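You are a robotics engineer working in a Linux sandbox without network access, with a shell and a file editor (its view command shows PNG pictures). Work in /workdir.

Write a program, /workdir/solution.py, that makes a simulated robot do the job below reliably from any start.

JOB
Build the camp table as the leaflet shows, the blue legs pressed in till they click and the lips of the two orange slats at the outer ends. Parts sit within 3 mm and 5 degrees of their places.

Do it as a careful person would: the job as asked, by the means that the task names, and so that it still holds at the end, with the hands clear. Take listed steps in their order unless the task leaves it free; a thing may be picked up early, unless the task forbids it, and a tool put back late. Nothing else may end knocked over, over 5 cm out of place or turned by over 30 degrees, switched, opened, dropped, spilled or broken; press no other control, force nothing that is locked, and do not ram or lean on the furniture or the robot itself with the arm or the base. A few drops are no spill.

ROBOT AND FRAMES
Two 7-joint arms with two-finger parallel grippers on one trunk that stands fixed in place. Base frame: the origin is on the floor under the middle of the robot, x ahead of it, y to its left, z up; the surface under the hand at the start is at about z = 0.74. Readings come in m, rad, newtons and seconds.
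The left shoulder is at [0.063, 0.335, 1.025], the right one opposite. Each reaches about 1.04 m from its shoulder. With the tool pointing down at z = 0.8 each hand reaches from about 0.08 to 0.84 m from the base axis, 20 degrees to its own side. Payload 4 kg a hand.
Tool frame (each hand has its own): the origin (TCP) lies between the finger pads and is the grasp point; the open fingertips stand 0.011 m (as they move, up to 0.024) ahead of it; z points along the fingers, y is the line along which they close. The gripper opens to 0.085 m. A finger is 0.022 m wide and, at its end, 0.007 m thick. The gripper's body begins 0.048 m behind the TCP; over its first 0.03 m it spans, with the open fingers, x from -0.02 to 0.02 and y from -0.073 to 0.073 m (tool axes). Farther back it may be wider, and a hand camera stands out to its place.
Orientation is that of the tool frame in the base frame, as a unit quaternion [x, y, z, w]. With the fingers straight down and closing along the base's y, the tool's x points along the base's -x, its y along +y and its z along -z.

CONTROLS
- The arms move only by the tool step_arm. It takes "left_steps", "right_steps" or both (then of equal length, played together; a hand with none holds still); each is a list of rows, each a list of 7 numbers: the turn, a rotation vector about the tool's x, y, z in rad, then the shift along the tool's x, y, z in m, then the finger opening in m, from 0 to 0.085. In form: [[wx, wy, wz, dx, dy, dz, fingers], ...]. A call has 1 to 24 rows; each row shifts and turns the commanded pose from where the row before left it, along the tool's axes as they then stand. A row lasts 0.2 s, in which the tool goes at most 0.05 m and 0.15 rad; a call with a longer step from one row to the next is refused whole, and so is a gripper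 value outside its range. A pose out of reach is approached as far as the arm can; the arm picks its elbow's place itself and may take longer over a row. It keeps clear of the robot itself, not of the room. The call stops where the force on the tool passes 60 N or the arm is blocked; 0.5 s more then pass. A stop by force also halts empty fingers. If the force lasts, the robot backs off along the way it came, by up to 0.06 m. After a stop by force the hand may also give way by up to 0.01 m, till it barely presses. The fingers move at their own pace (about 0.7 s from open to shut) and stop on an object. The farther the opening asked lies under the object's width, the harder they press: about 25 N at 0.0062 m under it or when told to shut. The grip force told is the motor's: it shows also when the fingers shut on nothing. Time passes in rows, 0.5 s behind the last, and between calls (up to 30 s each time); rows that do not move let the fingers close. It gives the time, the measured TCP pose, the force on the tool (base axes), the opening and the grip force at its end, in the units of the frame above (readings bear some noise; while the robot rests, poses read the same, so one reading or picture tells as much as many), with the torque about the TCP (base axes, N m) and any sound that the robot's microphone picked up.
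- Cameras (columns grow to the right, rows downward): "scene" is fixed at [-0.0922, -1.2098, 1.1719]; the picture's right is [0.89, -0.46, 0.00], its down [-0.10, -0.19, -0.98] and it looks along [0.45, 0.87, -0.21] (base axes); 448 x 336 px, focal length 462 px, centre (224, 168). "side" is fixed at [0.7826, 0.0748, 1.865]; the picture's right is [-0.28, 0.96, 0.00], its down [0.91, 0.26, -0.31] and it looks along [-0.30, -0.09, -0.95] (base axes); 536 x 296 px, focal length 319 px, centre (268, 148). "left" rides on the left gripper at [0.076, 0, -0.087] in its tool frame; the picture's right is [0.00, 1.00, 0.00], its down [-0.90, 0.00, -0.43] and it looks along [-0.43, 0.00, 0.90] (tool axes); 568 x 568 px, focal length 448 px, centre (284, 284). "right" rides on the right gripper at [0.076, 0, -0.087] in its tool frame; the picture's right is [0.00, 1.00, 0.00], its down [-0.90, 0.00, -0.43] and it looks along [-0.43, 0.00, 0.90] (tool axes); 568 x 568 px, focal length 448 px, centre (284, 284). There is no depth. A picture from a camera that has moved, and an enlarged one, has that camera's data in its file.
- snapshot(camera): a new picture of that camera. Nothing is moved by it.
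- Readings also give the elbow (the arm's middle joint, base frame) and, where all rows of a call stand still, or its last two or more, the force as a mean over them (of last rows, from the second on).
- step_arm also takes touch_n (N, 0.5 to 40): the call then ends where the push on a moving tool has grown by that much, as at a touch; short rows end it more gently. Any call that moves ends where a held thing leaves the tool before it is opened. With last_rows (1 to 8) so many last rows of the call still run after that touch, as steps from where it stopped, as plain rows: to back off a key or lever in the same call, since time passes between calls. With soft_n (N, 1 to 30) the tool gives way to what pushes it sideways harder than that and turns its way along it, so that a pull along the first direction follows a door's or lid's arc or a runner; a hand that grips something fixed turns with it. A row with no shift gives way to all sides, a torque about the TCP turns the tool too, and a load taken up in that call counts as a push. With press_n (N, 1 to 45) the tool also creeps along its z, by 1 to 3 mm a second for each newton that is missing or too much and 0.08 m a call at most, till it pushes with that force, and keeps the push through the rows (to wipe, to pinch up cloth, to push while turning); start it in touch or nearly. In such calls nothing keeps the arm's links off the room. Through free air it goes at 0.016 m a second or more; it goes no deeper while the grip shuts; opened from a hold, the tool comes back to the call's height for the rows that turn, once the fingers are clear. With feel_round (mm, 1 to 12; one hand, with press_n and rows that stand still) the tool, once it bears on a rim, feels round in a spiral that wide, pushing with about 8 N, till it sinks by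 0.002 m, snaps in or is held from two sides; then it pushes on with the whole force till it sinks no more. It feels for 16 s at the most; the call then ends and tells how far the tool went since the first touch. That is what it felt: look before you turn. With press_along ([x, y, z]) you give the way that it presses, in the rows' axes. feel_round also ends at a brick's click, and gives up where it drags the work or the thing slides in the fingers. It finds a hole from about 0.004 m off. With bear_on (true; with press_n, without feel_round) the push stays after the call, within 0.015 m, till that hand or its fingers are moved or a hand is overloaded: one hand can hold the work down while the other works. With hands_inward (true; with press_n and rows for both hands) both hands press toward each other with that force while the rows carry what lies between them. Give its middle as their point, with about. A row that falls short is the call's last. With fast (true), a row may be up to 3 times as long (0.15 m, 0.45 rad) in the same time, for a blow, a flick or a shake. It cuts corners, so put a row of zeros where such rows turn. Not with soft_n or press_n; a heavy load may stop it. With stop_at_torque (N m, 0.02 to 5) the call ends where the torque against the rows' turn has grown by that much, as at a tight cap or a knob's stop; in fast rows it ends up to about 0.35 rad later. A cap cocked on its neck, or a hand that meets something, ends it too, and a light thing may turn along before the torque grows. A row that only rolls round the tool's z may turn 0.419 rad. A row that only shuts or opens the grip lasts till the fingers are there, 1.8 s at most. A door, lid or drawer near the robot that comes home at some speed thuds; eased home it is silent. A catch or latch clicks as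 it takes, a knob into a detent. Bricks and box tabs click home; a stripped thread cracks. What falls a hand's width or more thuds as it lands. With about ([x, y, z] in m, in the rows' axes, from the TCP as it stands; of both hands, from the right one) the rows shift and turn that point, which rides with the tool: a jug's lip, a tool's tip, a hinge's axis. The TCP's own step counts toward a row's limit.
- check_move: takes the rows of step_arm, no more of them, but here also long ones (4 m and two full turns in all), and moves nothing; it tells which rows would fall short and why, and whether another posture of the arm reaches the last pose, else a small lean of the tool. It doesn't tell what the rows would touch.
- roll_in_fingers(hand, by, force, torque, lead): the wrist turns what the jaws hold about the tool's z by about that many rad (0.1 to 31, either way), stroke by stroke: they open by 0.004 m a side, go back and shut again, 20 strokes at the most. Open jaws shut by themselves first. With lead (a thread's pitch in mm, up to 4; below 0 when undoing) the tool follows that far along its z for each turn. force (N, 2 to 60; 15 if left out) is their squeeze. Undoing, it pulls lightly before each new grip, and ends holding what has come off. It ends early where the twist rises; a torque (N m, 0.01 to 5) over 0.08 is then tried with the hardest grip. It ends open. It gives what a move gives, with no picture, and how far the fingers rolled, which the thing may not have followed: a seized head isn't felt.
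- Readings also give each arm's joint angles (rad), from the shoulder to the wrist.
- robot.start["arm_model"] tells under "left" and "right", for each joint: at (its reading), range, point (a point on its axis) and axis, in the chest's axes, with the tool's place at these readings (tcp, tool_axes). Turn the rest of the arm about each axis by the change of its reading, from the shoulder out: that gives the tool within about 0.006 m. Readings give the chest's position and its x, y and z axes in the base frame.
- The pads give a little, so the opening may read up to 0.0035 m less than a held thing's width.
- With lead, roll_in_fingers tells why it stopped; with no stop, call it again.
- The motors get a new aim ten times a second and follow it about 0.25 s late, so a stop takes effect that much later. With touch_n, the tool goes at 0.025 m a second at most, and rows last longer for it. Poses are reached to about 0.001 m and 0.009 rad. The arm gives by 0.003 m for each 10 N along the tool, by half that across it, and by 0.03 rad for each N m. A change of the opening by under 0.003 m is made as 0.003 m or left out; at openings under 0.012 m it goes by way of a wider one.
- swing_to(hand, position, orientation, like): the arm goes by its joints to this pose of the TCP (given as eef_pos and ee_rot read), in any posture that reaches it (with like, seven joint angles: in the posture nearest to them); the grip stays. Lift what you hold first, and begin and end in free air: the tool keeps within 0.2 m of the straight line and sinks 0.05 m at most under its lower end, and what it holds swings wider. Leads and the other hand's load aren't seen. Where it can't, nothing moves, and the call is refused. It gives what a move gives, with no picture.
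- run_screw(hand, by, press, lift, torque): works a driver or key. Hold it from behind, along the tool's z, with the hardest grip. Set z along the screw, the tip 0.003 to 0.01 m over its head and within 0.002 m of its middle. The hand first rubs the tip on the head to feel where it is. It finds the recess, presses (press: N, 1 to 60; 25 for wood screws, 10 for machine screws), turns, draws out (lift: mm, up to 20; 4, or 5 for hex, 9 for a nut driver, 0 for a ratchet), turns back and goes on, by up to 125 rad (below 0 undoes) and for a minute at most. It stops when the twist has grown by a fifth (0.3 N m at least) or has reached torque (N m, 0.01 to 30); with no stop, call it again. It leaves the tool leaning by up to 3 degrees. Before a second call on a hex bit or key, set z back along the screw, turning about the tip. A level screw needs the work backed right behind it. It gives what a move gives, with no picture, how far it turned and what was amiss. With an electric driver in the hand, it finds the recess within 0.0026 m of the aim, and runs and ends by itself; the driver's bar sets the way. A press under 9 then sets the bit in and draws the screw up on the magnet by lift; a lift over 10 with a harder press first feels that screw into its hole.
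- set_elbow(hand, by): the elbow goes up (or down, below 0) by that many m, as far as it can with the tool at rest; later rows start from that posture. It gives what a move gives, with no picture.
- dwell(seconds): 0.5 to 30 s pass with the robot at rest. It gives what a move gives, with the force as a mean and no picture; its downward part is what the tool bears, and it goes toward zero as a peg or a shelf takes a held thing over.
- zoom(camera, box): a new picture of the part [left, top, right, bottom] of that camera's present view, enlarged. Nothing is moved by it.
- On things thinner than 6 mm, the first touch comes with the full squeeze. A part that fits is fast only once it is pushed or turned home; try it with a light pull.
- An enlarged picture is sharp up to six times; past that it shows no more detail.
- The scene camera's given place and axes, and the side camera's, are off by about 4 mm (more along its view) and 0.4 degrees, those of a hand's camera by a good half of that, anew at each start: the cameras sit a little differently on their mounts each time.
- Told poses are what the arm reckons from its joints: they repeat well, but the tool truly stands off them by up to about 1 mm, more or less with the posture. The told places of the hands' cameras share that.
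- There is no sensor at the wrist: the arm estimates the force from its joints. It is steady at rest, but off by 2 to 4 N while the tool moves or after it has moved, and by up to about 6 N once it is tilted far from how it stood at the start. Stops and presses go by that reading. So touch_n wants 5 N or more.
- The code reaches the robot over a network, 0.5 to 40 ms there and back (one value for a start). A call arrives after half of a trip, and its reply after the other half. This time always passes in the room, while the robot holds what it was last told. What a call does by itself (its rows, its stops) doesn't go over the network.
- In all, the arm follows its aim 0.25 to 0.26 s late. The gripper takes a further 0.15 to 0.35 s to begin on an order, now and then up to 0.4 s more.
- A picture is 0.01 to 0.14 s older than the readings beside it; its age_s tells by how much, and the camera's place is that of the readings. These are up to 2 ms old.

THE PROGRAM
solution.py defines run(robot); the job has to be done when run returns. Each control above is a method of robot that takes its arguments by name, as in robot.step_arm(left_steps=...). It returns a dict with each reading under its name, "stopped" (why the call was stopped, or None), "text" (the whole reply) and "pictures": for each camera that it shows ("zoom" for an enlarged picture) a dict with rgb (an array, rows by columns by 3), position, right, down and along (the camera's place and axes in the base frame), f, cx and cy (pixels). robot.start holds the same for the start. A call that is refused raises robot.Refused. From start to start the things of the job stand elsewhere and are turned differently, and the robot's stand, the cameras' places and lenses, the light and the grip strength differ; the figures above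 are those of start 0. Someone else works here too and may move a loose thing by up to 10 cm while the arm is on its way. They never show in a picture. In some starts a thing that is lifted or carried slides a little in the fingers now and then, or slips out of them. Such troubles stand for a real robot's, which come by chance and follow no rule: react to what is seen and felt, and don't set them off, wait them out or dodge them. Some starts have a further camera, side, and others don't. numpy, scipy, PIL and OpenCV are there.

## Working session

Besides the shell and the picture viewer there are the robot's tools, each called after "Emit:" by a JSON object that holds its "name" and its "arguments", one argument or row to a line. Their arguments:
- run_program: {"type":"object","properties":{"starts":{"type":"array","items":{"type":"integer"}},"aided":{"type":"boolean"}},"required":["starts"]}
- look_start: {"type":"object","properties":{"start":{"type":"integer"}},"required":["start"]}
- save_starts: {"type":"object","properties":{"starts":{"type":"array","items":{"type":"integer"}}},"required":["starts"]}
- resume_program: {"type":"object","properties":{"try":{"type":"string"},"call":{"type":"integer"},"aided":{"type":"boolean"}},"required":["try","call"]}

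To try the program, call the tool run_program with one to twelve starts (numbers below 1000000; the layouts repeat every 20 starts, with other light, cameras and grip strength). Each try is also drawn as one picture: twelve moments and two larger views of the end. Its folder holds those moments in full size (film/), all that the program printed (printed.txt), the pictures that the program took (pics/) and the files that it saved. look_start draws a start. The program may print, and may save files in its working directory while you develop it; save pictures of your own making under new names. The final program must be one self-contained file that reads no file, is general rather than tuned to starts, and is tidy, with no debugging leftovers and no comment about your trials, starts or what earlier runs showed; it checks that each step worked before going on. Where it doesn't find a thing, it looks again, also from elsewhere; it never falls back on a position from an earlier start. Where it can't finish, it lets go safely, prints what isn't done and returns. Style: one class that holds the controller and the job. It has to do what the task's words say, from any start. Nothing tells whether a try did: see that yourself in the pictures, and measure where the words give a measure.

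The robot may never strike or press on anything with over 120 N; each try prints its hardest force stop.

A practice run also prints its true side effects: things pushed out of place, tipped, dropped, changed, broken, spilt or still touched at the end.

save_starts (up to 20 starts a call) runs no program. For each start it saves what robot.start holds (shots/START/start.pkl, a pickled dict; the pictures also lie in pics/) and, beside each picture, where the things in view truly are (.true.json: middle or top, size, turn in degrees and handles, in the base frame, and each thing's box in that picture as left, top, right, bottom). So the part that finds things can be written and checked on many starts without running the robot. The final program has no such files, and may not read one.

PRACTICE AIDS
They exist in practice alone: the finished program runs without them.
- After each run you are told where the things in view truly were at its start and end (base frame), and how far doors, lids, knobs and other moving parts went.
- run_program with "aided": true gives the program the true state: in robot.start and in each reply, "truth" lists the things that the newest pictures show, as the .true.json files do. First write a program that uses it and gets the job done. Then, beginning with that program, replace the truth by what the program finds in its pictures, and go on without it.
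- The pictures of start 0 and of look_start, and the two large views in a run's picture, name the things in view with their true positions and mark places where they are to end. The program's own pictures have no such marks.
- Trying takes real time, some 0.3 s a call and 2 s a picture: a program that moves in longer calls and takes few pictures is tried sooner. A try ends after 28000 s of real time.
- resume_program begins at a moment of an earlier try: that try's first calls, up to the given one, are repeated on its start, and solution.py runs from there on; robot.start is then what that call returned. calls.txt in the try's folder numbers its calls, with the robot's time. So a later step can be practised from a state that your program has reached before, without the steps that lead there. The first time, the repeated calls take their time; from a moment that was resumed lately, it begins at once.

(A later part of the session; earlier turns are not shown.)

```bash
cd /workdir && cat src/d1_moving.py src/d2_looking.py
```

```text
class Setback(Exception):
    """Something is not as expected, so the scene has to be looked over again."""


class TableBuilder:
    """The controller of both arms, and the job."""

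    KIT = {"orange": 2, "bamboo": 5, "leg": 4, "rail": 2, "spine": 1, "skid": 2}
    AREA = (0.15, 1.05, -0.72, 0.72)
    LOOKOUTS = [(0.38, -0.24), (0.64, -0.24), (0.64, -0.48), (0.50, -0.40), (0.38, -0.48),
                (0.38, 0.24), (0.38, 0.0), (0.64, 0.0), (0.64, 0.24), (0.51, 0.46)]
    FURTHER_LOOKOUTS = [(0.50, -0.12), (0.74, -0.36), (0.44, -0.32), (0.50, -0.60),
                        (0.50, 0.12), (0.74, 0.12), (0.72, 0.40), (0.36, 0.48)]
    PATIENCE = 7     # setbacks in a row before it gives up

    def __init__(self, robot):
        self.robot = robot
        self.reading = robot.start
        chest = np.array(robot.start["chest position"])
        self.shoulder = {"left": chest + (0.063, 0.335, 0), "right": chest + (0.063, -0.335, 0)}
        self.aim = {hand: self.tool(hand) for hand in HANDS}
        self.opening = dict.fromkeys(HANDS, 0.085)
        self.held = dict.fromkeys(HANDS)
        self.busy = "left"
        self.told_mount, self.mount = {}, {}
        self.table, self.mat, self.site = 0.74, None, None
        self.parts, self.fixtures, self.decoys = [], [], []
        self.slots = dict.fromkeys(
            [SPINE, *SKIDS] + [("leg", (side, end)) for side in (1, -1) for end in (1, -1)] + RAILS
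            + [("bamboo", peg) for peg in (0, 1, 2, -1, -2)] + [("orange", 3), ("orange", -3)])

    # ------------------------------------------------------------ moving

    def tool(self, hand):
        pose = shift(*self.reading[hand + "_eef_pos"])
        pose[:3, :3] = Rotation.from_quat(self.reading[hand + "_ee_rot"]).as_matrix()
        return pose

    def force(self, hand):
        return np.array(self.reading[hand + "_contact_force"])

    def is_at(self, hand, goal):
        return distance(self.tool(hand), goal) < 0.003 and angle_between(self.tool(hand), goal) < 0.025

    def play(self, paths, **guard):
        """Leads the hands along equally long lists of poses; tells if nothing stopped them."""
        self.busy = next(iter(paths))
        for start in range(0, len(paths[self.busy]), 24):
            rows, aims = {hand + "_steps": [] for hand in paths}, dict(self.aim)
            for hand, path in paths.items():
                for pose in path[start:start + 24]:
                    step, aims[hand] = inverse(aims[hand]) @ pose, pose
                    row = np.r_[Rotation.from_matrix(step[:3, :3]).as_rotvec(), step[:3, 3], self.opening[hand]]
                    rows[hand + "_steps"].append(row.tolist())
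            self.reading = self.robot.step_arm(**rows, **guard)
            stopped = self.reading["stopped"]
            cut_short = stopped or "out of reach" in self.reading["text"]
            self.aim = {h: self.tool(h) if cut_short and h in paths else aims[h] for h in HANDS}
            if "left the tool" in str(stopped):
                self.settle(1.0)
            self.check_holds()
            if cut_short:
                return not stopped
        return True

    def settle(self, seconds=0.5):
        self.reading = self.robot.dwell(seconds=seconds)
        self.check_holds()

    def check_holds(self):
        """Keeps the held parts' poses up to date, and notices when one has slipped out."""
        for hand, part in self.held.items():
            if part:
                part.pose = self.tool(hand) @ part.grip
            if part and self.reading[hand + "_opening"] < part.width - 0.005:
                self.held = {h: None if p is part else p for h, p in self.held.items()}
                self.opening[hand] = part.width + 0.01
                self.forget(part)
                raise Setback(f"the {part.kind} left the {hand} hand")

    def move(self, hand, goal, step=0.045, **guard):
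        return self.play({hand: between(self.shoulder[hand], self.aim[hand], goal, step)}, **guard)

    def follow(self, hand, path):
        """A move through free air, which has to arrive."""
        goal = path[-1]
        for _ in range(3):
            if not self.play({hand: path}):
                break
            if not self.is_at(hand, goal):
                self.settle()
            if self.is_at(hand, goal):
                return
            if np.linalg.norm(self.force(hand)) > 12:
                break
            self.aim[hand] = self.tool(hand)
            path = between(self.shoulder[hand], self.aim[hand], goal, 0.02)
        raise Setback(f"the {hand} hand did not get through")

    def glide(self, hand, goal, step=0.045):
        self.follow(hand, between(self.shoulder[hand], self.aim[hand], goal, step))

    def back_off(self, hand, length, step=0.045):
        """Draws the hand back along its fingers."""
        self.glide(hand, within_reach(self.shoulder[hand], self.aim[hand] @ shift(z=-length)), step)

    def set_fingers(self, hand, opening):
        self.opening[hand] = float(np.clip(opening, 0, 0.085))
        self.play({hand: [self.aim[hand]]})

    def relax(self, hand, direction):
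        """Takes back the part of the command that only presses along the direction."""
        lag = (self.tool(hand) - self.aim[hand])[:3, 3] @ direction
        self.move(hand, moved(self.aim[hand], lag * direction), 0.01)

    def bear_down(self, hand, newtons, until_click=False):
        """Presses straight down in small steps; tells if a click was heard."""
        clicked = self.heard_click()
        for _ in range(16):
            missing = newtons - self.force(hand)[2]
            if missing < 1.5 or (clicked and until_click):
                break
            moving = self.move(hand, moved(self.aim[hand], -np.clip(missing / 2, 2, 4) * MM * UP))
            clicked |= self.heard_click()
            if not moving:
                break
        return clicked

    def heard_click(self):
        return any(word in str(self.reading.get("heard")) for word in ("snap", "click"))

    def swing(self, hand, goal):
        """Goes by the joints to a pose in free air, ending elbow up; tells if that could be done."""
        side = np.sign(self.shoulder[hand][1])
        bearing = np.arctan2(*(wrist(goal) - self.shoulder[hand])[1::-1])
        like = [-side * bearing, 0.3, 0, 1.5, 0, 1.3, -side * wrap(heading(goal) - bearing)]
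        try:
            self.reading = self.robot.swing_to(
                hand=hand, position=goal[:3, 3].tolist(), like=np.array(like).tolist(),
                orientation=Rotation.from_matrix(goal[:3, :3]).as_quat().tolist())
        except self.robot.Refused:
            return False
        self.aim[hand] = goal if self.is_at(hand, goal) else self.tool(hand)
        self.check_holds()
        return True

    def mend_posture(self, hand):
        """Undoes the shoulder's drift toward its stop, and the elbow's drift to the side."""
        shoulder, joints = self.shoulder[hand], self.reading[hand + "_joint angles"]
        if abs(joints[0]) > 2.4 or abs(joints[2]) > (2.2 if self.held[hand] else 1.4):
            rise = max(0.0, self.table + 0.33 - self.aim[hand][2, 3])
            self.move(hand, within_reach(shoulder, moved(self.aim[hand], rise * UP)))
            if self.aim[hand][2, 3] > self.table + 0.28:
                self.swing(hand, self.aim[hand])
        out = unit(wrist(self.tool(hand)) - shoulder)
        elbow = self.reading[hand + "_elbow"] - shoulder
        if unit(elbow - (elbow @ out) * out) @ unit(UP - out[2] * out) < np.cos(35 * DEG):
            with suppress(self.robot.Refused):
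                self.reading = self.robot.set_elbow(hand=hand, by=0.3)
            if not self.is_at(hand, self.aim[hand]):
                self.aim[hand] = self.tool(hand)
            self.check_holds()

    def unwind(self, hand):
        """Swings the arm into the posture that all other moves start from."""
        for x, z in ((0.42, 1.10), (0.48, 1.05), (0.38, 1.15)):
            if self.swing(hand, pointing_down((x, self.shoulder[hand][1], z), 0)):
                return

    # ------------------------------------------------------------ room to move

    def width_mm(self, hand):
        return int(round(self.reading[hand + "_opening"] / MM))

    def obstacles(self, hand):
        """Everything the hand has to keep clear of."""
        other = HANDS[hand == "left"]
        things = [part for part in self.parts if part is not self.held[hand]]
        return things + self.fixtures + [body(hand_shape(self.width_mm(other)), self.aim[other])]

    def hand_points(self, hand):
        """The hand and its load, in the tool's frame."""
        part = self.held[hand]
        if part:
            return np.vstack([hand_shape(self.width_mm(hand)).skin, apply(part.grip, part.shape.skin)])
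        return hand_shape(max(self.width_mm(hand), round(self.opening[hand] / MM))).skin

    def route(self, hand, goal):
        """Poses over the hand and over the goal, as low as leaves a clear way between them."""
        shoulder, start = self.shoulder[hand], self.aim[hand]
        points, things = self.hand_points(hand), self.obstacles(hand)
        near = min(clearance(apply(pose, points), things, 0.008) for pose in (start, goal)) - 0.001
        wide = min(0.018, near + 0.2 * np.hypot(*(goal - start)[:2, 3]) + 0.03 * angle_between(start, goal))
        routes = []
        heights = np.arange(min(start[2, 3], goal[2, 3], 1.12), 1.13, 0.02)
        for height, back in itertools.product(heights, (0, 0.08)):
            vias = [within_reach(shoulder, moved(pose, (-np.clip(x - 0.6, 0, back), 0, max(0, height - z))))
                    for pose in (start, goal) for x, _, z in [pose[:3, 3]]]
            across = between(shoulder, *vias, 0.02, 0.1)
            upright = between(shoulder, start, vias[0], 0.02) + between(shoulder, vias[1], goal, 0.02)
            margin = min(clearance(apply(pose, points), things) - need
                         for poses, need in ((across, wide), (upright, near)) for pose in poses)
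            if margin >= 0:
                return vias
            routes.append((margin, vias))
        return max(routes, key=first)[1]

    def travel(self, hand, goal):
        """Takes the hand to a pose in free air, over whatever stands in between."""
        self.mend_posture(hand)
        shoulder, (raised, above) = self.shoulder[hand], self.route(hand, goal)
        path = between(shoulder, raised, above, 0.04)
        if distance(self.aim[hand], raised) > MM:
            path = between(shoulder, self.aim[hand], raised, 0.04) + [raised] + path
        self.follow(hand, path)
        if distance(above, goal) > 0:
            self.glide(hand, goal, 0.03)

    def park(self, hand):
        side = np.sign(self.shoulder[hand][1])
        rest = pointing_down((0.36, side * 0.52, 1.02), side * 0.3)
        if distance(self.aim[hand], rest) > 0.02:
            self.travel(hand, rest)
            self.mend_posture(hand)

    def make_way_for(self, hand):
        self.park(HANDS[hand == "left"])

    def withdraw(self):
        """Raises both hands off whatever they touch."""
        for hand in sorted(HANDS, key=lambda h: h == self.busy):
            self.aim[hand] = self.tool(hand)
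            if self.aim[hand][2, 3] < self.table + 0.26:
                self.set_fingers(hand, self.opening[hand])
                self.move(hand, within_reach(self.shoulder[hand], moved(self.aim[hand], 0.04 * UP)), 0.015)

    # ------------------------------------------------------------ looking

    def snapshot(self, hand):
        self.settle()
        return self.robot.snapshot(camera=hand)["pictures"][hand]

    def view_from(self, hand, picture):
        tool = camera_pose(picture) @ inverse(self.told_mount[hand])
        view = make_view(picture, tool @ self.mount[hand], [body(fingers_shape(self.width_mm(hand)), tool)])
        view.tool = tool
        return view

    def look(self, hand):
        """A view from the hand; it also tells anew how the hand holds its part."""
        view = self.view_from(hand, self.snapshot(hand))
        part = self.held[hand]
        if part:
            part.pose = view.tool @ part.grip
            contact = view.tool @ shift(z=0 if part.kind == "leg" else 0.016)
            if not self.locate([part], [view], (2, 0.4, 1.5, 0.5, 2, 0.5), (8, 0.6, 5, 1, 10, 1), frame=contact):
                raise Setback(f"the {part.kind} is not seen in the {hand} hand")
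            part.grip = inverse(view.tool) @ part.pose
            view.cover.append(body(part.shape, part.pose))
        return view

    def calibrate(self, hand, pictures, tools):
        """Finds how the camera truly sits on the hand, from the finger pads in its pictures."""
        mounts = [inverse(tool) @ camera_pose(picture) for tool, picture in zip(tools, pictures)]
        told = shift(*np.mean([m[:3, 3] for m in mounts], axis=0))
        told[:3, :3] = Rotation.from_matrix([m[:3, :3] for m in mounts]).mean().as_matrix()
        result = fit([body(pads_shape(self.reading[hand + "_opening"] / MM), np.eye(4))],
                     [make_view(picture, told, []) for picture in pictures],
                     (1.6, 1.6, 2.6, 0.25, 0.25, 0.25), told)
        self.told_mount[hand] = told
        self.mount[hand] = inverse(result.motion) @ told if result.share > 0.35 else told

    def look_down(self, hand, spots, height):
        """Views straight down from over the spots, with the hand empty."""
        self.make_way_for(hand)
        self.opening[hand] = 0.085
        pictures, tools = [], []
        for x, y in spots:
            for lift in (0, 0.05, 0.1):
                pose = within_reach(self.shoulder[hand], pointing_down((max(x, 0.36), y, height + lift), 0, 25 * DEG))
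                if clearance(apply(pose, self.hand_points(hand)), self.obstacles(hand)) > 0.03:
                    break
            self.travel(hand, pose)
            pictures.append(self.snapshot(hand))
            tools.append(self.tool(hand))
        if hand not in self.mount:
            self.calibrate(hand, pictures, tools)
        return [self.view_from(hand, picture) for picture in pictures]

    def survey(self, lookouts):
        """Views of the whole table, each hand on its own side."""
        return (self.look_down("right", [spot for spot in lookouts if spot[1] < 0], 1.10)
                + self.look_down("left", [spot for spot in lookouts if spot[1] >= 0], 1.10))

    def look_round(self, pose):
        """Closer views of one place, from four sides."""
        x, y = pose[:2, 3]
        hand = self.busy if abs(y) < 0.12 else HANDS[int(y < 0)]
        corners = ((-0.11, -0.08), (0.03, -0.08), (0.03, 0.08), (-0.11, 0.08))
        return self.look_down(hand, [(x + dx, y + dy) for dx, dy in corners], self.table + 0.27)

    def measure(self, things, views, *spreads, frame=None):
        """Fits the things as one rigid group; a later, wider spread has to do clearly better."""
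        others = [t for t in self.parts + self.fixtures if not among(t, [*things, *self.held.values()])]
        frame = level(things[0].pose) if frame is None else frame
        bare_leg = things[0].kind == "leg" and (among(things[0], self.held.values()) or not stands(things[0]))
        best = None
        for spread in spreads:
            result = fit(things, views, spread, frame, others, bare_leg)
            result.poses = [result.motion @ thing.pose for thing in things]
            result.good = result.count >= 25 and result.share > 0.3
            result.evidence = result.count * (result.share - 0.25)
            if not best or result.evidence > 1.05 * max(best.evidence, 0) + 6:
                best = result
        return best

    def locate(self, things, views, *spreads, frame=None):
        """Corrects the things' poses from the views; tells if they were seen."""
        result = self.measure(things, views, *spreads, frame=frame)
        if result.good:
            for thing, pose in zip(things, result.poses):
                thing.pose = pose
        return result.good

    def measure_loose(self, part, views, *doubts):
        """Fits a part that stands or lies by itself, and may be off by so many mm."""
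        if stands(part):
            return self.measure([part], views, *[(mm, mm, 1.5, 0.8, 0.8, 0) for mm in doubts], frame=part.pose)
        axis = part.pose[:3, 2 if part.kind == "leg" else 0]
        middle = apply(part.pose, np.array([0, 0, 0.04 * (part.kind == "leg")]))
        flat = np.abs(part.pose[2, :3]).max() > np.cos(2 * DEG) and middle[2] < self.mat.pose[2, 3] + 0.022
        spreads = []
        for mm in doubts:
            yaw = mm * (1.0 if part.kind == "leg" else 0.5)
            rise, roll, pitch = (0.4 * mm, 0.5, 0.5) if flat else (mm, 3 + mm, 1 + yaw)
            spreads.append((mm, mm, rise, roll * (part.kind != "leg"), pitch, yaw))
        return self.measure([part], views, *spreads, frame=spanning(middle - axis, middle + axis))

    def turn_right_side_up(self, skid, views):
        """Tells a flat skid's top from its bottom by the mouths of its sockets."""
        over = turn("x", np.pi)
        upright = skid.pose if skid.pose[2, 2] > 0 else skid.pose @ over
        if upright[2, 2] > 0.7:
            others = [part for part in self.parts if part is not skid]
            result = fit([body(MOUTHS, upright)], views, (0.7, 0.7, 0.7, 0, 0, 0.2), upright, others)
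            if result.count >= 20:
                skid.pose = upright if result.share > 0.22 else upright @ over
```

```bash
cd /workdir && cat src/d3_finding.py src/d4_places.py
```

```text
    # ------------------------------------------------------------ finding things

    def forget(self, part):
        self.parts = [p for p in self.parts if p is not part]

    def built(self):
        return [part for part in self.slots.values() if part]

    def loose(self, *kinds):
        taken = self.built() + list(self.held.values())
        return [part for part in self.parts if part.kind in kinds and not among(part, taken)]

    def missing(self, *kinds):
        return sum(self.KIT[kind] for kind in kinds) - sum(part.kind in kinds for part in self.parts)

    def find_mat(self, views):
        top = self.table + MAT_THICKNESS
        chart = make_chart(views, self.AREA, top)
        mask = cv2.morphologyEx((chart.layers["mat"] > 0.5).astype(np.uint8), cv2.MORPH_OPEN, np.ones((3, 3)))
        labels, count = ndimage.label(cv2.morphologyEx(mask, cv2.MORPH_CLOSE, np.ones((7, 7))))
        if not count:
            raise Setback("the mat is not seen")
        rows, columns = np.nonzero(labels == 1 + np.argmax(np.bincount(labels.ravel())[1:]))
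        centre, size, angle = cv2.minAreaRect(np.c_[columns, rows].astype(np.float32))
        if size[0] > size[1]:
            size, angle = size[::-1], angle + 90
        pose = shift(*(chart.origin + CELL * np.array(centre)), top) @ turn("z", wrap(angle * DEG, np.pi))
        half = (np.array(size) + 1) * CELL / 2 / MM
        self.mat = body(make_shape([block(*half, (-MAT_THICKNESS / MM, 0))], spacing=1), pose)
        self.mat.pose = fit([self.mat], views, (2, 2, 0, 0, 0, 0.3), pose).motion @ pose

    def find_leaflet(self, views):
        chart = make_chart(views, self.AREA, self.table + 0.01)
        options = []
        for x, y, yaw in match(chart, "leaflet", 5, np.arange(-60, 61, 3) * DEG):
            pose = shift(x, y, self.table) @ turn("z", yaw)
            result = fit([body(LEAFLET, pose)], views, (12, 15, 0, 0, 0, 2), pose)
            if result.share > 0.35 and result.count > 50:
                options.append((result.count * (result.share - 0.25), result.motion @ pose))
        return body(LEAFLET, max(options, key=first)[1]) if options else None

    def relief(self, things):
        """A height map of the table, the mat and the things."""
        size = [int((high - low) / CELL) for low, high in (self.AREA[2:], self.AREA[:2])]
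        heights = np.full(size, self.table, np.float32)
        solids = [apply(thing.pose, corners) for thing in [self.mat, *things] for corners in thing.shape.solids]
        for corners in sorted(solids, key=lambda c: c[:, 2].max()):
            cells = np.round((corners[:, :2] - self.AREA[::2]) / CELL).astype(np.int32)
            cv2.fillConvexPoly(heights, cv2.convexHull(cells), float(corners[:, 2].max()))
        return heights

    def read_map(self, chart, points):
        cells = np.round((points[..., :2] - self.AREA[::2]) / CELL).astype(int)
        return chart[np.clip(cells[..., 1], 0, len(chart) - 1), np.clip(cells[..., 0], 0, chart.shape[1] - 1)]

    def resting(self, kind, frame, way, relief):
        """The pose in which a part, lying that way in the level frame, comes to rest."""
        rolls = [0, -8, 8, -14, 14, -22, 22, -32, 32] if kind in SLATS and self.site is not None else [0]
        pitches = np.r_[-15:16] if self.site is None else np.r_[-40:-15:3, -15:16, 16:41:3]
        tilts = np.array(list(itertools.product(pitches, rolls)))
        poses = np.tile(np.eye(4), (len(tilts), 1, 1))
        poses[:, :3, :3] = Rotation.from_euler("YX", tilts * DEG).as_matrix()
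        poses = frame @ poses @ way
        points = SHAPES[kind].skin @ poses[:, :3, :3].transpose(0, 2, 1) + poses[:, None, :3, 3]
        rises = (self.read_map(relief, points) - points[..., 2]).max(axis=1)
        best = np.argmin(rises + 1e-5 * np.abs(tilts).sum(axis=1))
        return moved(poses[best], rises[best] * UP)

    def candidates(self, kind, views, raised):
        """For each place where a part of that kind may be: the poses it may have there."""
        top, count = self.mat.pose[2, 3], self.missing(*SLATS if kind in SLATS else [kind]) + 3
        corners = apply(self.mat.pose, self.mat.shape.corners)
        low, high = corners.min(axis=0), corners.max(axis=0)
        area = (low[0] - 0.03, high[0] + 0.22, low[1] - 0.12, high[1] + 0.12)
        blockers = self.parts + [f for f in self.fixtures if f.shape is LEAFLET]
        below = [part for part in self.parts if skin_of(part)[:, 2].max() < top + 2 * raised + 0.005]
        relief = self.relief(below + [f for f in self.fixtures if f.shape is not LEAFLET])
        ways = ways_to_lie(kind)
        if kind in SLATS and self.site is None:
            relief, ways = relief + RACK_HEIGHT, [way for way in ways if way[2, 2] > 0.7]
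        places = [[moved(self.goal(key), lift * UP) for lift in (0, 0.008)]
                  for key in self.ready_slots() if key[0] == kind != "spine" and not raised]
        if kind != "leg":
            for x, y, yaw in match(make_chart(views, area, top + 0.019 + raised, blockers), kind, count):
                places.append([self.resting(kind, shift(x, y, top) @ turn("z", yaw), way, relief) for way in ways])
        elif not raised:
            for x, y in match_standing(views, area, top + CUP_HEIGHT, blockers, count + 4):
                places.append([shift(x, y, top + foot) for foot in (CUP_HEIGHT, 0)])
            known = [thing for thing in blockers if among(thing.shape, (LEAFLET, SHAPES["leg"]))]
            for middle, axis in match_fallen(views, area, top, known, count) if self.site is not None else ():
                frame = spanning(middle - axis, middle + axis)
                places.append([frame @ turn("y", -np.arcsin(axis[2])) @ way for way in ways]
                              + [self.resting(kind, frame, way, relief) for way in ways])
        return places

    def weigh(self, part, views):
        """Fits a supposed part and tells how much speaks for it; nothing where it is not there."""
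        if paint_share(part, views, self.parts) < 0.25:
            return 0.0
        result = self.measure_loose(part, views, 5)
        part.pose = result.poses[0]
        paint = paint_share(part, views, self.parts)
        if result.count < 200 or result.share < 0.36 or paint < 0.45:
            return 0.0
        if any(share_within(skin_of(part), decoy) > 0.8 for decoy in self.decoys if decoy.kind == part.kind):
            return 0.0
        if part.kind in SLATS:
            paint = 0.2 + paint_share(part, views, self.parts, part.kind)
        return result.evidence * paint * (1 if part.pose[2, 2] > 0.7 else 0.8)

    def search(self, kind, views, raised):
        """The likeliest part of that kind at each place where one may be, with its weight."""
        found = []
        for poses in self.candidates(kind, views, raised):
            parts = [new_part(kind, pose) for pose in poses]
            found.append(max(((self.weigh(part, views), part) for part in parts), key=first))
        return found

    def find_parts(self, views):
        """Adds the parts that the views show and the model lacks."""
        heights = (0.0,) if self.site is None else (0.0, 0.016, 0.06, 0.10)
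        colours_open = all(map(self.missing, SLATS))
        for kind in filter(self.missing, self.KIT):
            found = [option for raised in heights for option in self.search(kind, views, raised)]
            for weight, part in sorted(found, key=first, reverse=True):
                if weight and self.missing(kind) and all(share_within(skin_of(part), p) < 0.3 for p in self.parts):
                    if kind == "skid":
                        self.turn_right_side_up(part, views)
                    self.parts.append(part)
        if colours_open and not self.missing(*SLATS):
            self.sort_slats(views)

    def sort_slats(self, views):
        """Tells the orange slats from the others by comparing their colours."""
        def orangeness(slat):
            others = [part for part in self.parts if part is not slat]
            return paint_share(slat, views, others, "orange") - paint_share(slat, views, others, "bamboo")

        slats = sorted(self.loose(*SLATS), key=orangeness, reverse=True)
        for slat, kind in zip(slats, sorted((slat.kind for slat in slats), reverse=True)):
            slat.kind, slat.shape = kind, SHAPES[kind]

    def explore(self):
        """The first look round: the mat, the leaflet, the parts and what they are stored in."""
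        self.parts, self.fixtures = [], []
        for hand in HANDS[::-1]:
            self.unwind(hand)
        views, leaflet = [], None
        for lookouts in (self.LOOKOUTS, self.FURTHER_LOOKOUTS):
            views += self.survey(lookouts)
            self.find_mat(views)
            leaflet = leaflet or self.find_leaflet(views)
            self.fixtures = [leaflet] * bool(leaflet)
            self.find_parts(views)
            if leaflet and not self.missing(*self.KIT):
                break
        slats = self.loose(*SLATS)
        if not slats:
            raise Setback("no slat is seen")
        top = np.median([slat.pose[2, 3] for slat in slats]) - 0.006 - RACK_HEIGHT
        self.table, self.mat.pose[2, 3] = top - MAT_THICKNESS, top
        for part in slats + list(filter(stands, self.parts)):
            stored = shift(*part.pose[:2, 3], top) @ turn("z", heading(self.mat.pose))
            self.fixtures.append(body(CUP if part.kind == "leg" else RACK, stored))
        self.choose_site()

    def check_built(self, views):
        """Counts a built part as loose again where it has clearly left its place."""
        for key, part in reversed(self.slots.items()):
            if part and not any(self.slots[other] and key in parents(other) for other in self.slots):
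                result = self.measure([part], views, (2, 2, 1.5, 0.5, 0.5, 1), (3, 3, 6, 2, 3, 2))
                elsewhere = result.good and not self.sits(new_part(part.kind, result.poses[0]), key, 1.6)
                if result.count > 300 and (elsewhere or result.share < 0.2):
                    self.slots[key] = None

    def check_loose(self, views):
        """Measures the loose parts anew and forgets those that are clearly gone; tells if any are."""
        before = len(self.parts)
        for part in self.loose(*self.KIT):
            result = self.measure_loose(part, views, 2.5, 10)
            if result.count > 300:
                part.pose = result.poses[0]
                if not result.good or paint_share(part, views, [p for p in self.parts if p is not part]) < 0.3:
                    self.forget(part)
        return len(self.parts) < before

    def take_stock(self, views):
        """Brings the whole model in line with the views."""
        with suppress(Setback):
            self.track(views, [SPINE, *SKIDS])
        self.find_parts(views)
        self.check_built(views)
        if self.check_loose(views):
            self.find_parts(views)

    def review(self, thorough):
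        """Looks round the place of the trouble, and farther afield while a part is missing."""
        spot = self.aim[self.busy]
        views = self.look_round(spot)
        if self.built() and np.hypot(*(self.slots[SPINE].pose - spot)[:2, 3]) > 0.12:
            views += self.look_round(self.slots[SPINE].pose)
        if not thorough:
            self.take_stock(views)
        for lookouts in (self.LOOKOUTS, self.FURTHER_LOOKOUTS):
            if thorough or self.missing(*self.KIT):
                views += self.survey(lookouts)
                self.take_stock(views)
                thorough = False
        if self.missing(*self.KIT):
            self.decoys = []
            self.find_parts(views)

    # ------------------------------------------------------------ places

    def open_slots(self):
        return [key for key, part in self.slots.items() if not part]

    def ready_slots(self):
        return [key for key in self.open_slots() if all(self.slots[parent] for parent in parents(key))]

    def goal(self, key):
        """Where the part of that slot belongs, going by the parts that carry it."""
        kind, index = key
        carriers = [self.slots[parent].pose for parent in parents(key)]
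        if kind == "spine":
            return self.site
        if kind == "skid":
            return carriers[0] @ shift(index * SKID_AT) @ turn("z", -np.pi / 2)
        if kind == "leg":
            return carriers[0] @ shift(index[1] * SOCKET_AT, 0, LEG_FOOT)
        if kind == "rail":
            return spanning(*(apply(leg, RAIL_OVER_FOOT * UP) for leg in carriers))
        pegs = [apply(rail, np.array([index * PEG_PITCH, 0, SLAT_OVER_RAIL])) for rail in carriers]
        return spanning(*pegs[::-1] if index < 0 else pegs)

    def sits(self, part, key, lenience=1.0, proud=0.0):
        """Tells if the part is in that slot, or stands no more than so much proud of it."""
        offset, angle = misfit(part.kind, part.pose, self.goal(key))
        offset[2] -= np.clip(offset[2], 0, proud)
        slack, most_angle = np.array([2.5, 2.5, 3.5]) * MM * lenience, 3 * DEG * lenience
        if part.kind == "skid":
            slack[1], most_angle = 0.024, 6 * DEG
        elif part.kind == "spine":
            slack[:2], most_angle = 0.012, 6 * DEG
        return (np.abs(offset) < slack).all() and angle < most_angle

    def seat(self, part, key):
        """Enters a part as built, its pose named the same way round as its goal."""
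        goal = self.goal(key)
        twist = wrap(heading(part.pose) - heading(goal), np.pi) * (part.kind != "leg")
        part.pose = shift(*part.pose[:2, 3], goal[2, 3]) @ turn("z", heading(goal) + twist)
        self.slots[key] = part

    def skid_with_legs(self, side):
        return [key for key in (("skid", side), ("leg", (side, 1)), ("leg", (side, -1))) if self.slots[key]]

    def track(self, views, keys):
        """Measures anew all that is built, and then the parts of those slots, which have some play."""
        built = self.built()
        if not built:
            return
        sunk = (self.site - built[0].pose)[2, 3]
        for part in built:
            part.pose = moved(part.pose, sunk * UP)
        rise = 1.2 * (len(built) > 2)
        if not (self.locate(built, views, (3, 3, rise, 0, 0, 1.2), (12, 8, rise, 0, 0, 3))
                or self.locate(built, views, (30, 30, 0, 0, 0, 8))):
            raise Setback("the frame is no longer where it was")
        for key in (key for key in keys if self.slots[key] and key[0] != "leg"):
            group, spreads = [key], [(0.6, 0.6, 0, 0, 0, 0.3)]
            if key[0] == "skid":
                group = self.skid_with_legs(key[1])
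                spreads = [(0.5, 0.7, 0, 0, 0, 0.4), (1, 7, 0, 0, 0, 2)]
            elif key == SPINE:
                spreads = [(1.5, 0.6, 0, 0, 0, 0.3), (12, 1, 0, 0, 0, 1)]
            if key[0] == "rail" or not all(map(self.slots.get, RAILS)):
                self.locate([self.slots[k] for k in group], views, *spreads)

    def room(self, things):
        """A map of the distance to the things and to the mat's edge."""
        return distance_map(np.abs(self.relief(things) - self.mat.pose[2, 3]) < MM)

    def room_at(self, room, points, yaw):
        """Places all over the mat, and the room that the points would have at each."""
        rows, columns = np.nonzero(self.room([]) > 0.01)
        places = np.c_[columns, rows] * CELL + self.AREA[::2]
        plan = np.unique(np.round(points[:, :2] / 0.004), axis=0) * 0.004 @ turn("z", yaw)[:2, :2].T
        return places, np.min([self.read_map(room, places + point) for point in plan], axis=0)

    def choose_site(self):
        """The spine's place: clear of racks and mat edges, then of loose parts, then handy."""
        yaw = heading(self.mat.pose) + np.pi / 2
        places, hard = self.room_at(self.room(self.fixtures + self.loose(*SLATS, "leg")), SITE.skin, yaw)
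        bare = self.relief(self.loose("rail", "skid")) - self.relief([]) < MM
        _, soft = self.room_at(distance_map(bare), SITE.skin, yaw)
        score = 10 * np.minimum(hard, 0.016) + np.minimum(soft, 0.04) - 0.15 * np.abs(places[:, 0] - 0.45)
        best = places[score > score.max() - 1e-4].mean(axis=0)
        self.site = shift(*best, self.mat.pose[2, 3] + 0.012) @ turn("z", yaw)

    def site_body(self):
        return body(SITE, self.slots[SPINE].pose if self.slots[SPINE] else self.site)

    def in_the_way(self, part):
        return clearance(skin_of(part), [self.site_body()]) < 0.004

    def spare_places(self, part, way):
        """Roomy poses on the mat, off the site, for a part that lies that way."""
        room = self.room([p for p in self.parts if p is not part] + self.fixtures + [self.site_body()])
        points, options = apply(way, part.shape.skin), []
        for yaw in heading(self.mat.pose) + np.arange(0, 360, 30) * DEG:
            places, margin = self.room_at(room, points, yaw)
            score = np.minimum(margin, 0.035) - 0.02 * np.linalg.norm(places - self.site[:2, 3], axis=1)
            for side in (-1, 1):
                best = np.argmax(score + 0.01 * side * np.sign(places[:, 1] - self.site[1, 3]))
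                if margin[best] > 0.006:
                    place = shift(*places[best], self.mat.pose[2, 3] - points[:, 2].min())
                    options.append((-score[best], place @ turn("z", yaw) @ way))
        return [pose for _, pose in sorted(options, key=first)]

    # ------------------------------------------------------------ planning grasps

    def crowding(self, part, tool, opening):
        """A cost for the lack of room round the hand at a pose and just behind it."""
        points = hand_shape(round(opening / MM)).skin
        points = apply(tool, np.vstack([points, points - (0, 0, 0.02)]))
        floor = min(points[:, 2].min() - self.table, clearance(points, [self.mat]))
        room = clearance(points, [t for t in self.parts + self.fixtures if t is not part], 0.008)
        return np.inf if min(floor, room) < 0.0004 else 4 * float(ramp(room, 0.007, 0.0))

    def suits(self, part, way):
        """A cost for taking the part with that grasp, apart from the arm's strain."""
        itself = [body(part.shape, np.eye(4))]
        for tool, opening, need in ((way.tool, way.width + 0.003, 0.0003), (way.approach, way.opening, 0.0015)):
            if clearance(apply(tool, hand_shape(round(opening / MM)).skin), itself) < need:
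                return np.inf
        return self.crowding(part, part.pose @ way.approach, way.opening)

    def strain_at(self, hand, tool):
        """The strain at a pose from which the hand has to rise."""
        if tool[2, 2] > -0.5:
            return np.inf
        return max(strain(self.shoulder[hand], pose) for pose in (tool, moved(tool, 0.03 * UP)))

    def picks(self, part, cramped=False):
        """The hands and grasps that reach a loose part, the handiest first."""
        options = [(way.cost + self.strain_at(hand, part.pose @ way.approach), hand, way)
                   for hand in HANDS for way in grasps_of(part, cramped)]
        return sorted((option for option in options if option[0] < np.inf), key=first)

    def plan(self, part, goals, cramped=False):
        """The best hand and grasp to bring a loose part to one of the goals; None if there is none."""
        ends = [goal @ same for goal in goals for same in alike(part.kind)]
        best = SimpleNamespace(cost=np.inf)
        for cost, hand, way in self.picks(part, cramped):
            if cost >= best.cost:
                break
            cost += self.suits(part, way)
            places = [(self.strain_at(hand, end @ way.tool), end) for end in ends if cost < best.cost]
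            for more, end in sorted(places, key=first):
                if cost + more < best.cost:
                    more += self.crowding(part, end @ way.tool, way.width + 0.006)
                if cost + more < best.cost:
                    best = SimpleNamespace(cost=cost + more, hand=hand, way=way, part=part)
        return best if best.cost < np.inf else None

    def plan_any(self, parts, goals):
        """The best plan for any of the parts, with a cramped grasp only where no other will do."""
        for cramped in (False, True):
            plans = list(filter(None, (self.plan(part, goals, cramped) for part in parts)))
            if plans:
                return min(plans, key=lambda plan: plan.cost)
        return None

    def best_turn(self, hand, goal):
        """Of the alike turns at the goal, the handiest for the held part; None if there is none."""
        part, options = self.held[hand], []
        for same in alike(part.kind):
            tool = goal @ same @ inverse(part.grip)
            cost = self.strain_at(hand, tool)
            if cost < np.inf:
                cost += min(9, self.crowding(part, tool, part.width + 0.006))
            options.append((cost, same))
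        cost, same = min(options, key=first)
        return same if cost < np.inf else None

    def plan_handover(self, part, giver, way):
        """A meeting pose and a grasp by which the other hand gets the part a quarter turn further."""
        def strain_there(hand, tool):
            from_own_side = tool[1, 2] * self.shoulder[hand][1] < 0
            return self.strain_at(hand, tool) if from_own_side else np.inf

        taker, options = HANDS[giver == "left"], []
        for flip, quarters in itertools.product((np.eye(4), HALF_TURN), range(4)):
            meeting = shift(0.46, 0, self.table + 0.23) @ flip @ turn("x", (45 + 90 * quarters) * DEG)
            cost = strain_there(giver, meeting @ way.tool)
            for other in grasps_from(part.kind, 1 - side_toward(-way.tool[:3, 2]) % 2) if cost < np.inf else ():
                if other.opening > other.width + 0.015:
                    options.append((cost + other.cost + strain_there(taker, meeting @ other.tool), other, meeting))
        giving = body(hand_shape(round(way.opening / MM)), way.tool)
        for cost, other, meeting in sorted(options, key=first):
            points = apply(other.tool, hand_shape(round(other.opening / MM)).skin)
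            if (cost < np.inf and clearance(points, [giving]) > 0.018
                    and clearance(points, [body(part.shape, np.eye(4))]) > 0.004):
                return SimpleNamespace(cost=cost, giver=giver, taker=taker, way=other, meeting=meeting)
        return None

    def plan_turning(self, part):
        """The best pick-up of a part that lies wrong side up, such that it can be handed over."""
        for cramped in (False, True):
            best = SimpleNamespace(cost=np.inf)
            for cost, hand, way in self.picks(part, cramped):
                if cost >= best.cost:
                    break
                cost += self.suits(part, way)
                handover = self.plan_handover(part, hand, way) if cost < best.cost else None
                if handover and cost + handover.cost < best.cost:
                    best = SimpleNamespace(cost=cost + handover.cost, hand=hand, way=way, part=part)
            if best.cost < np.inf:
                return best
        return None
```

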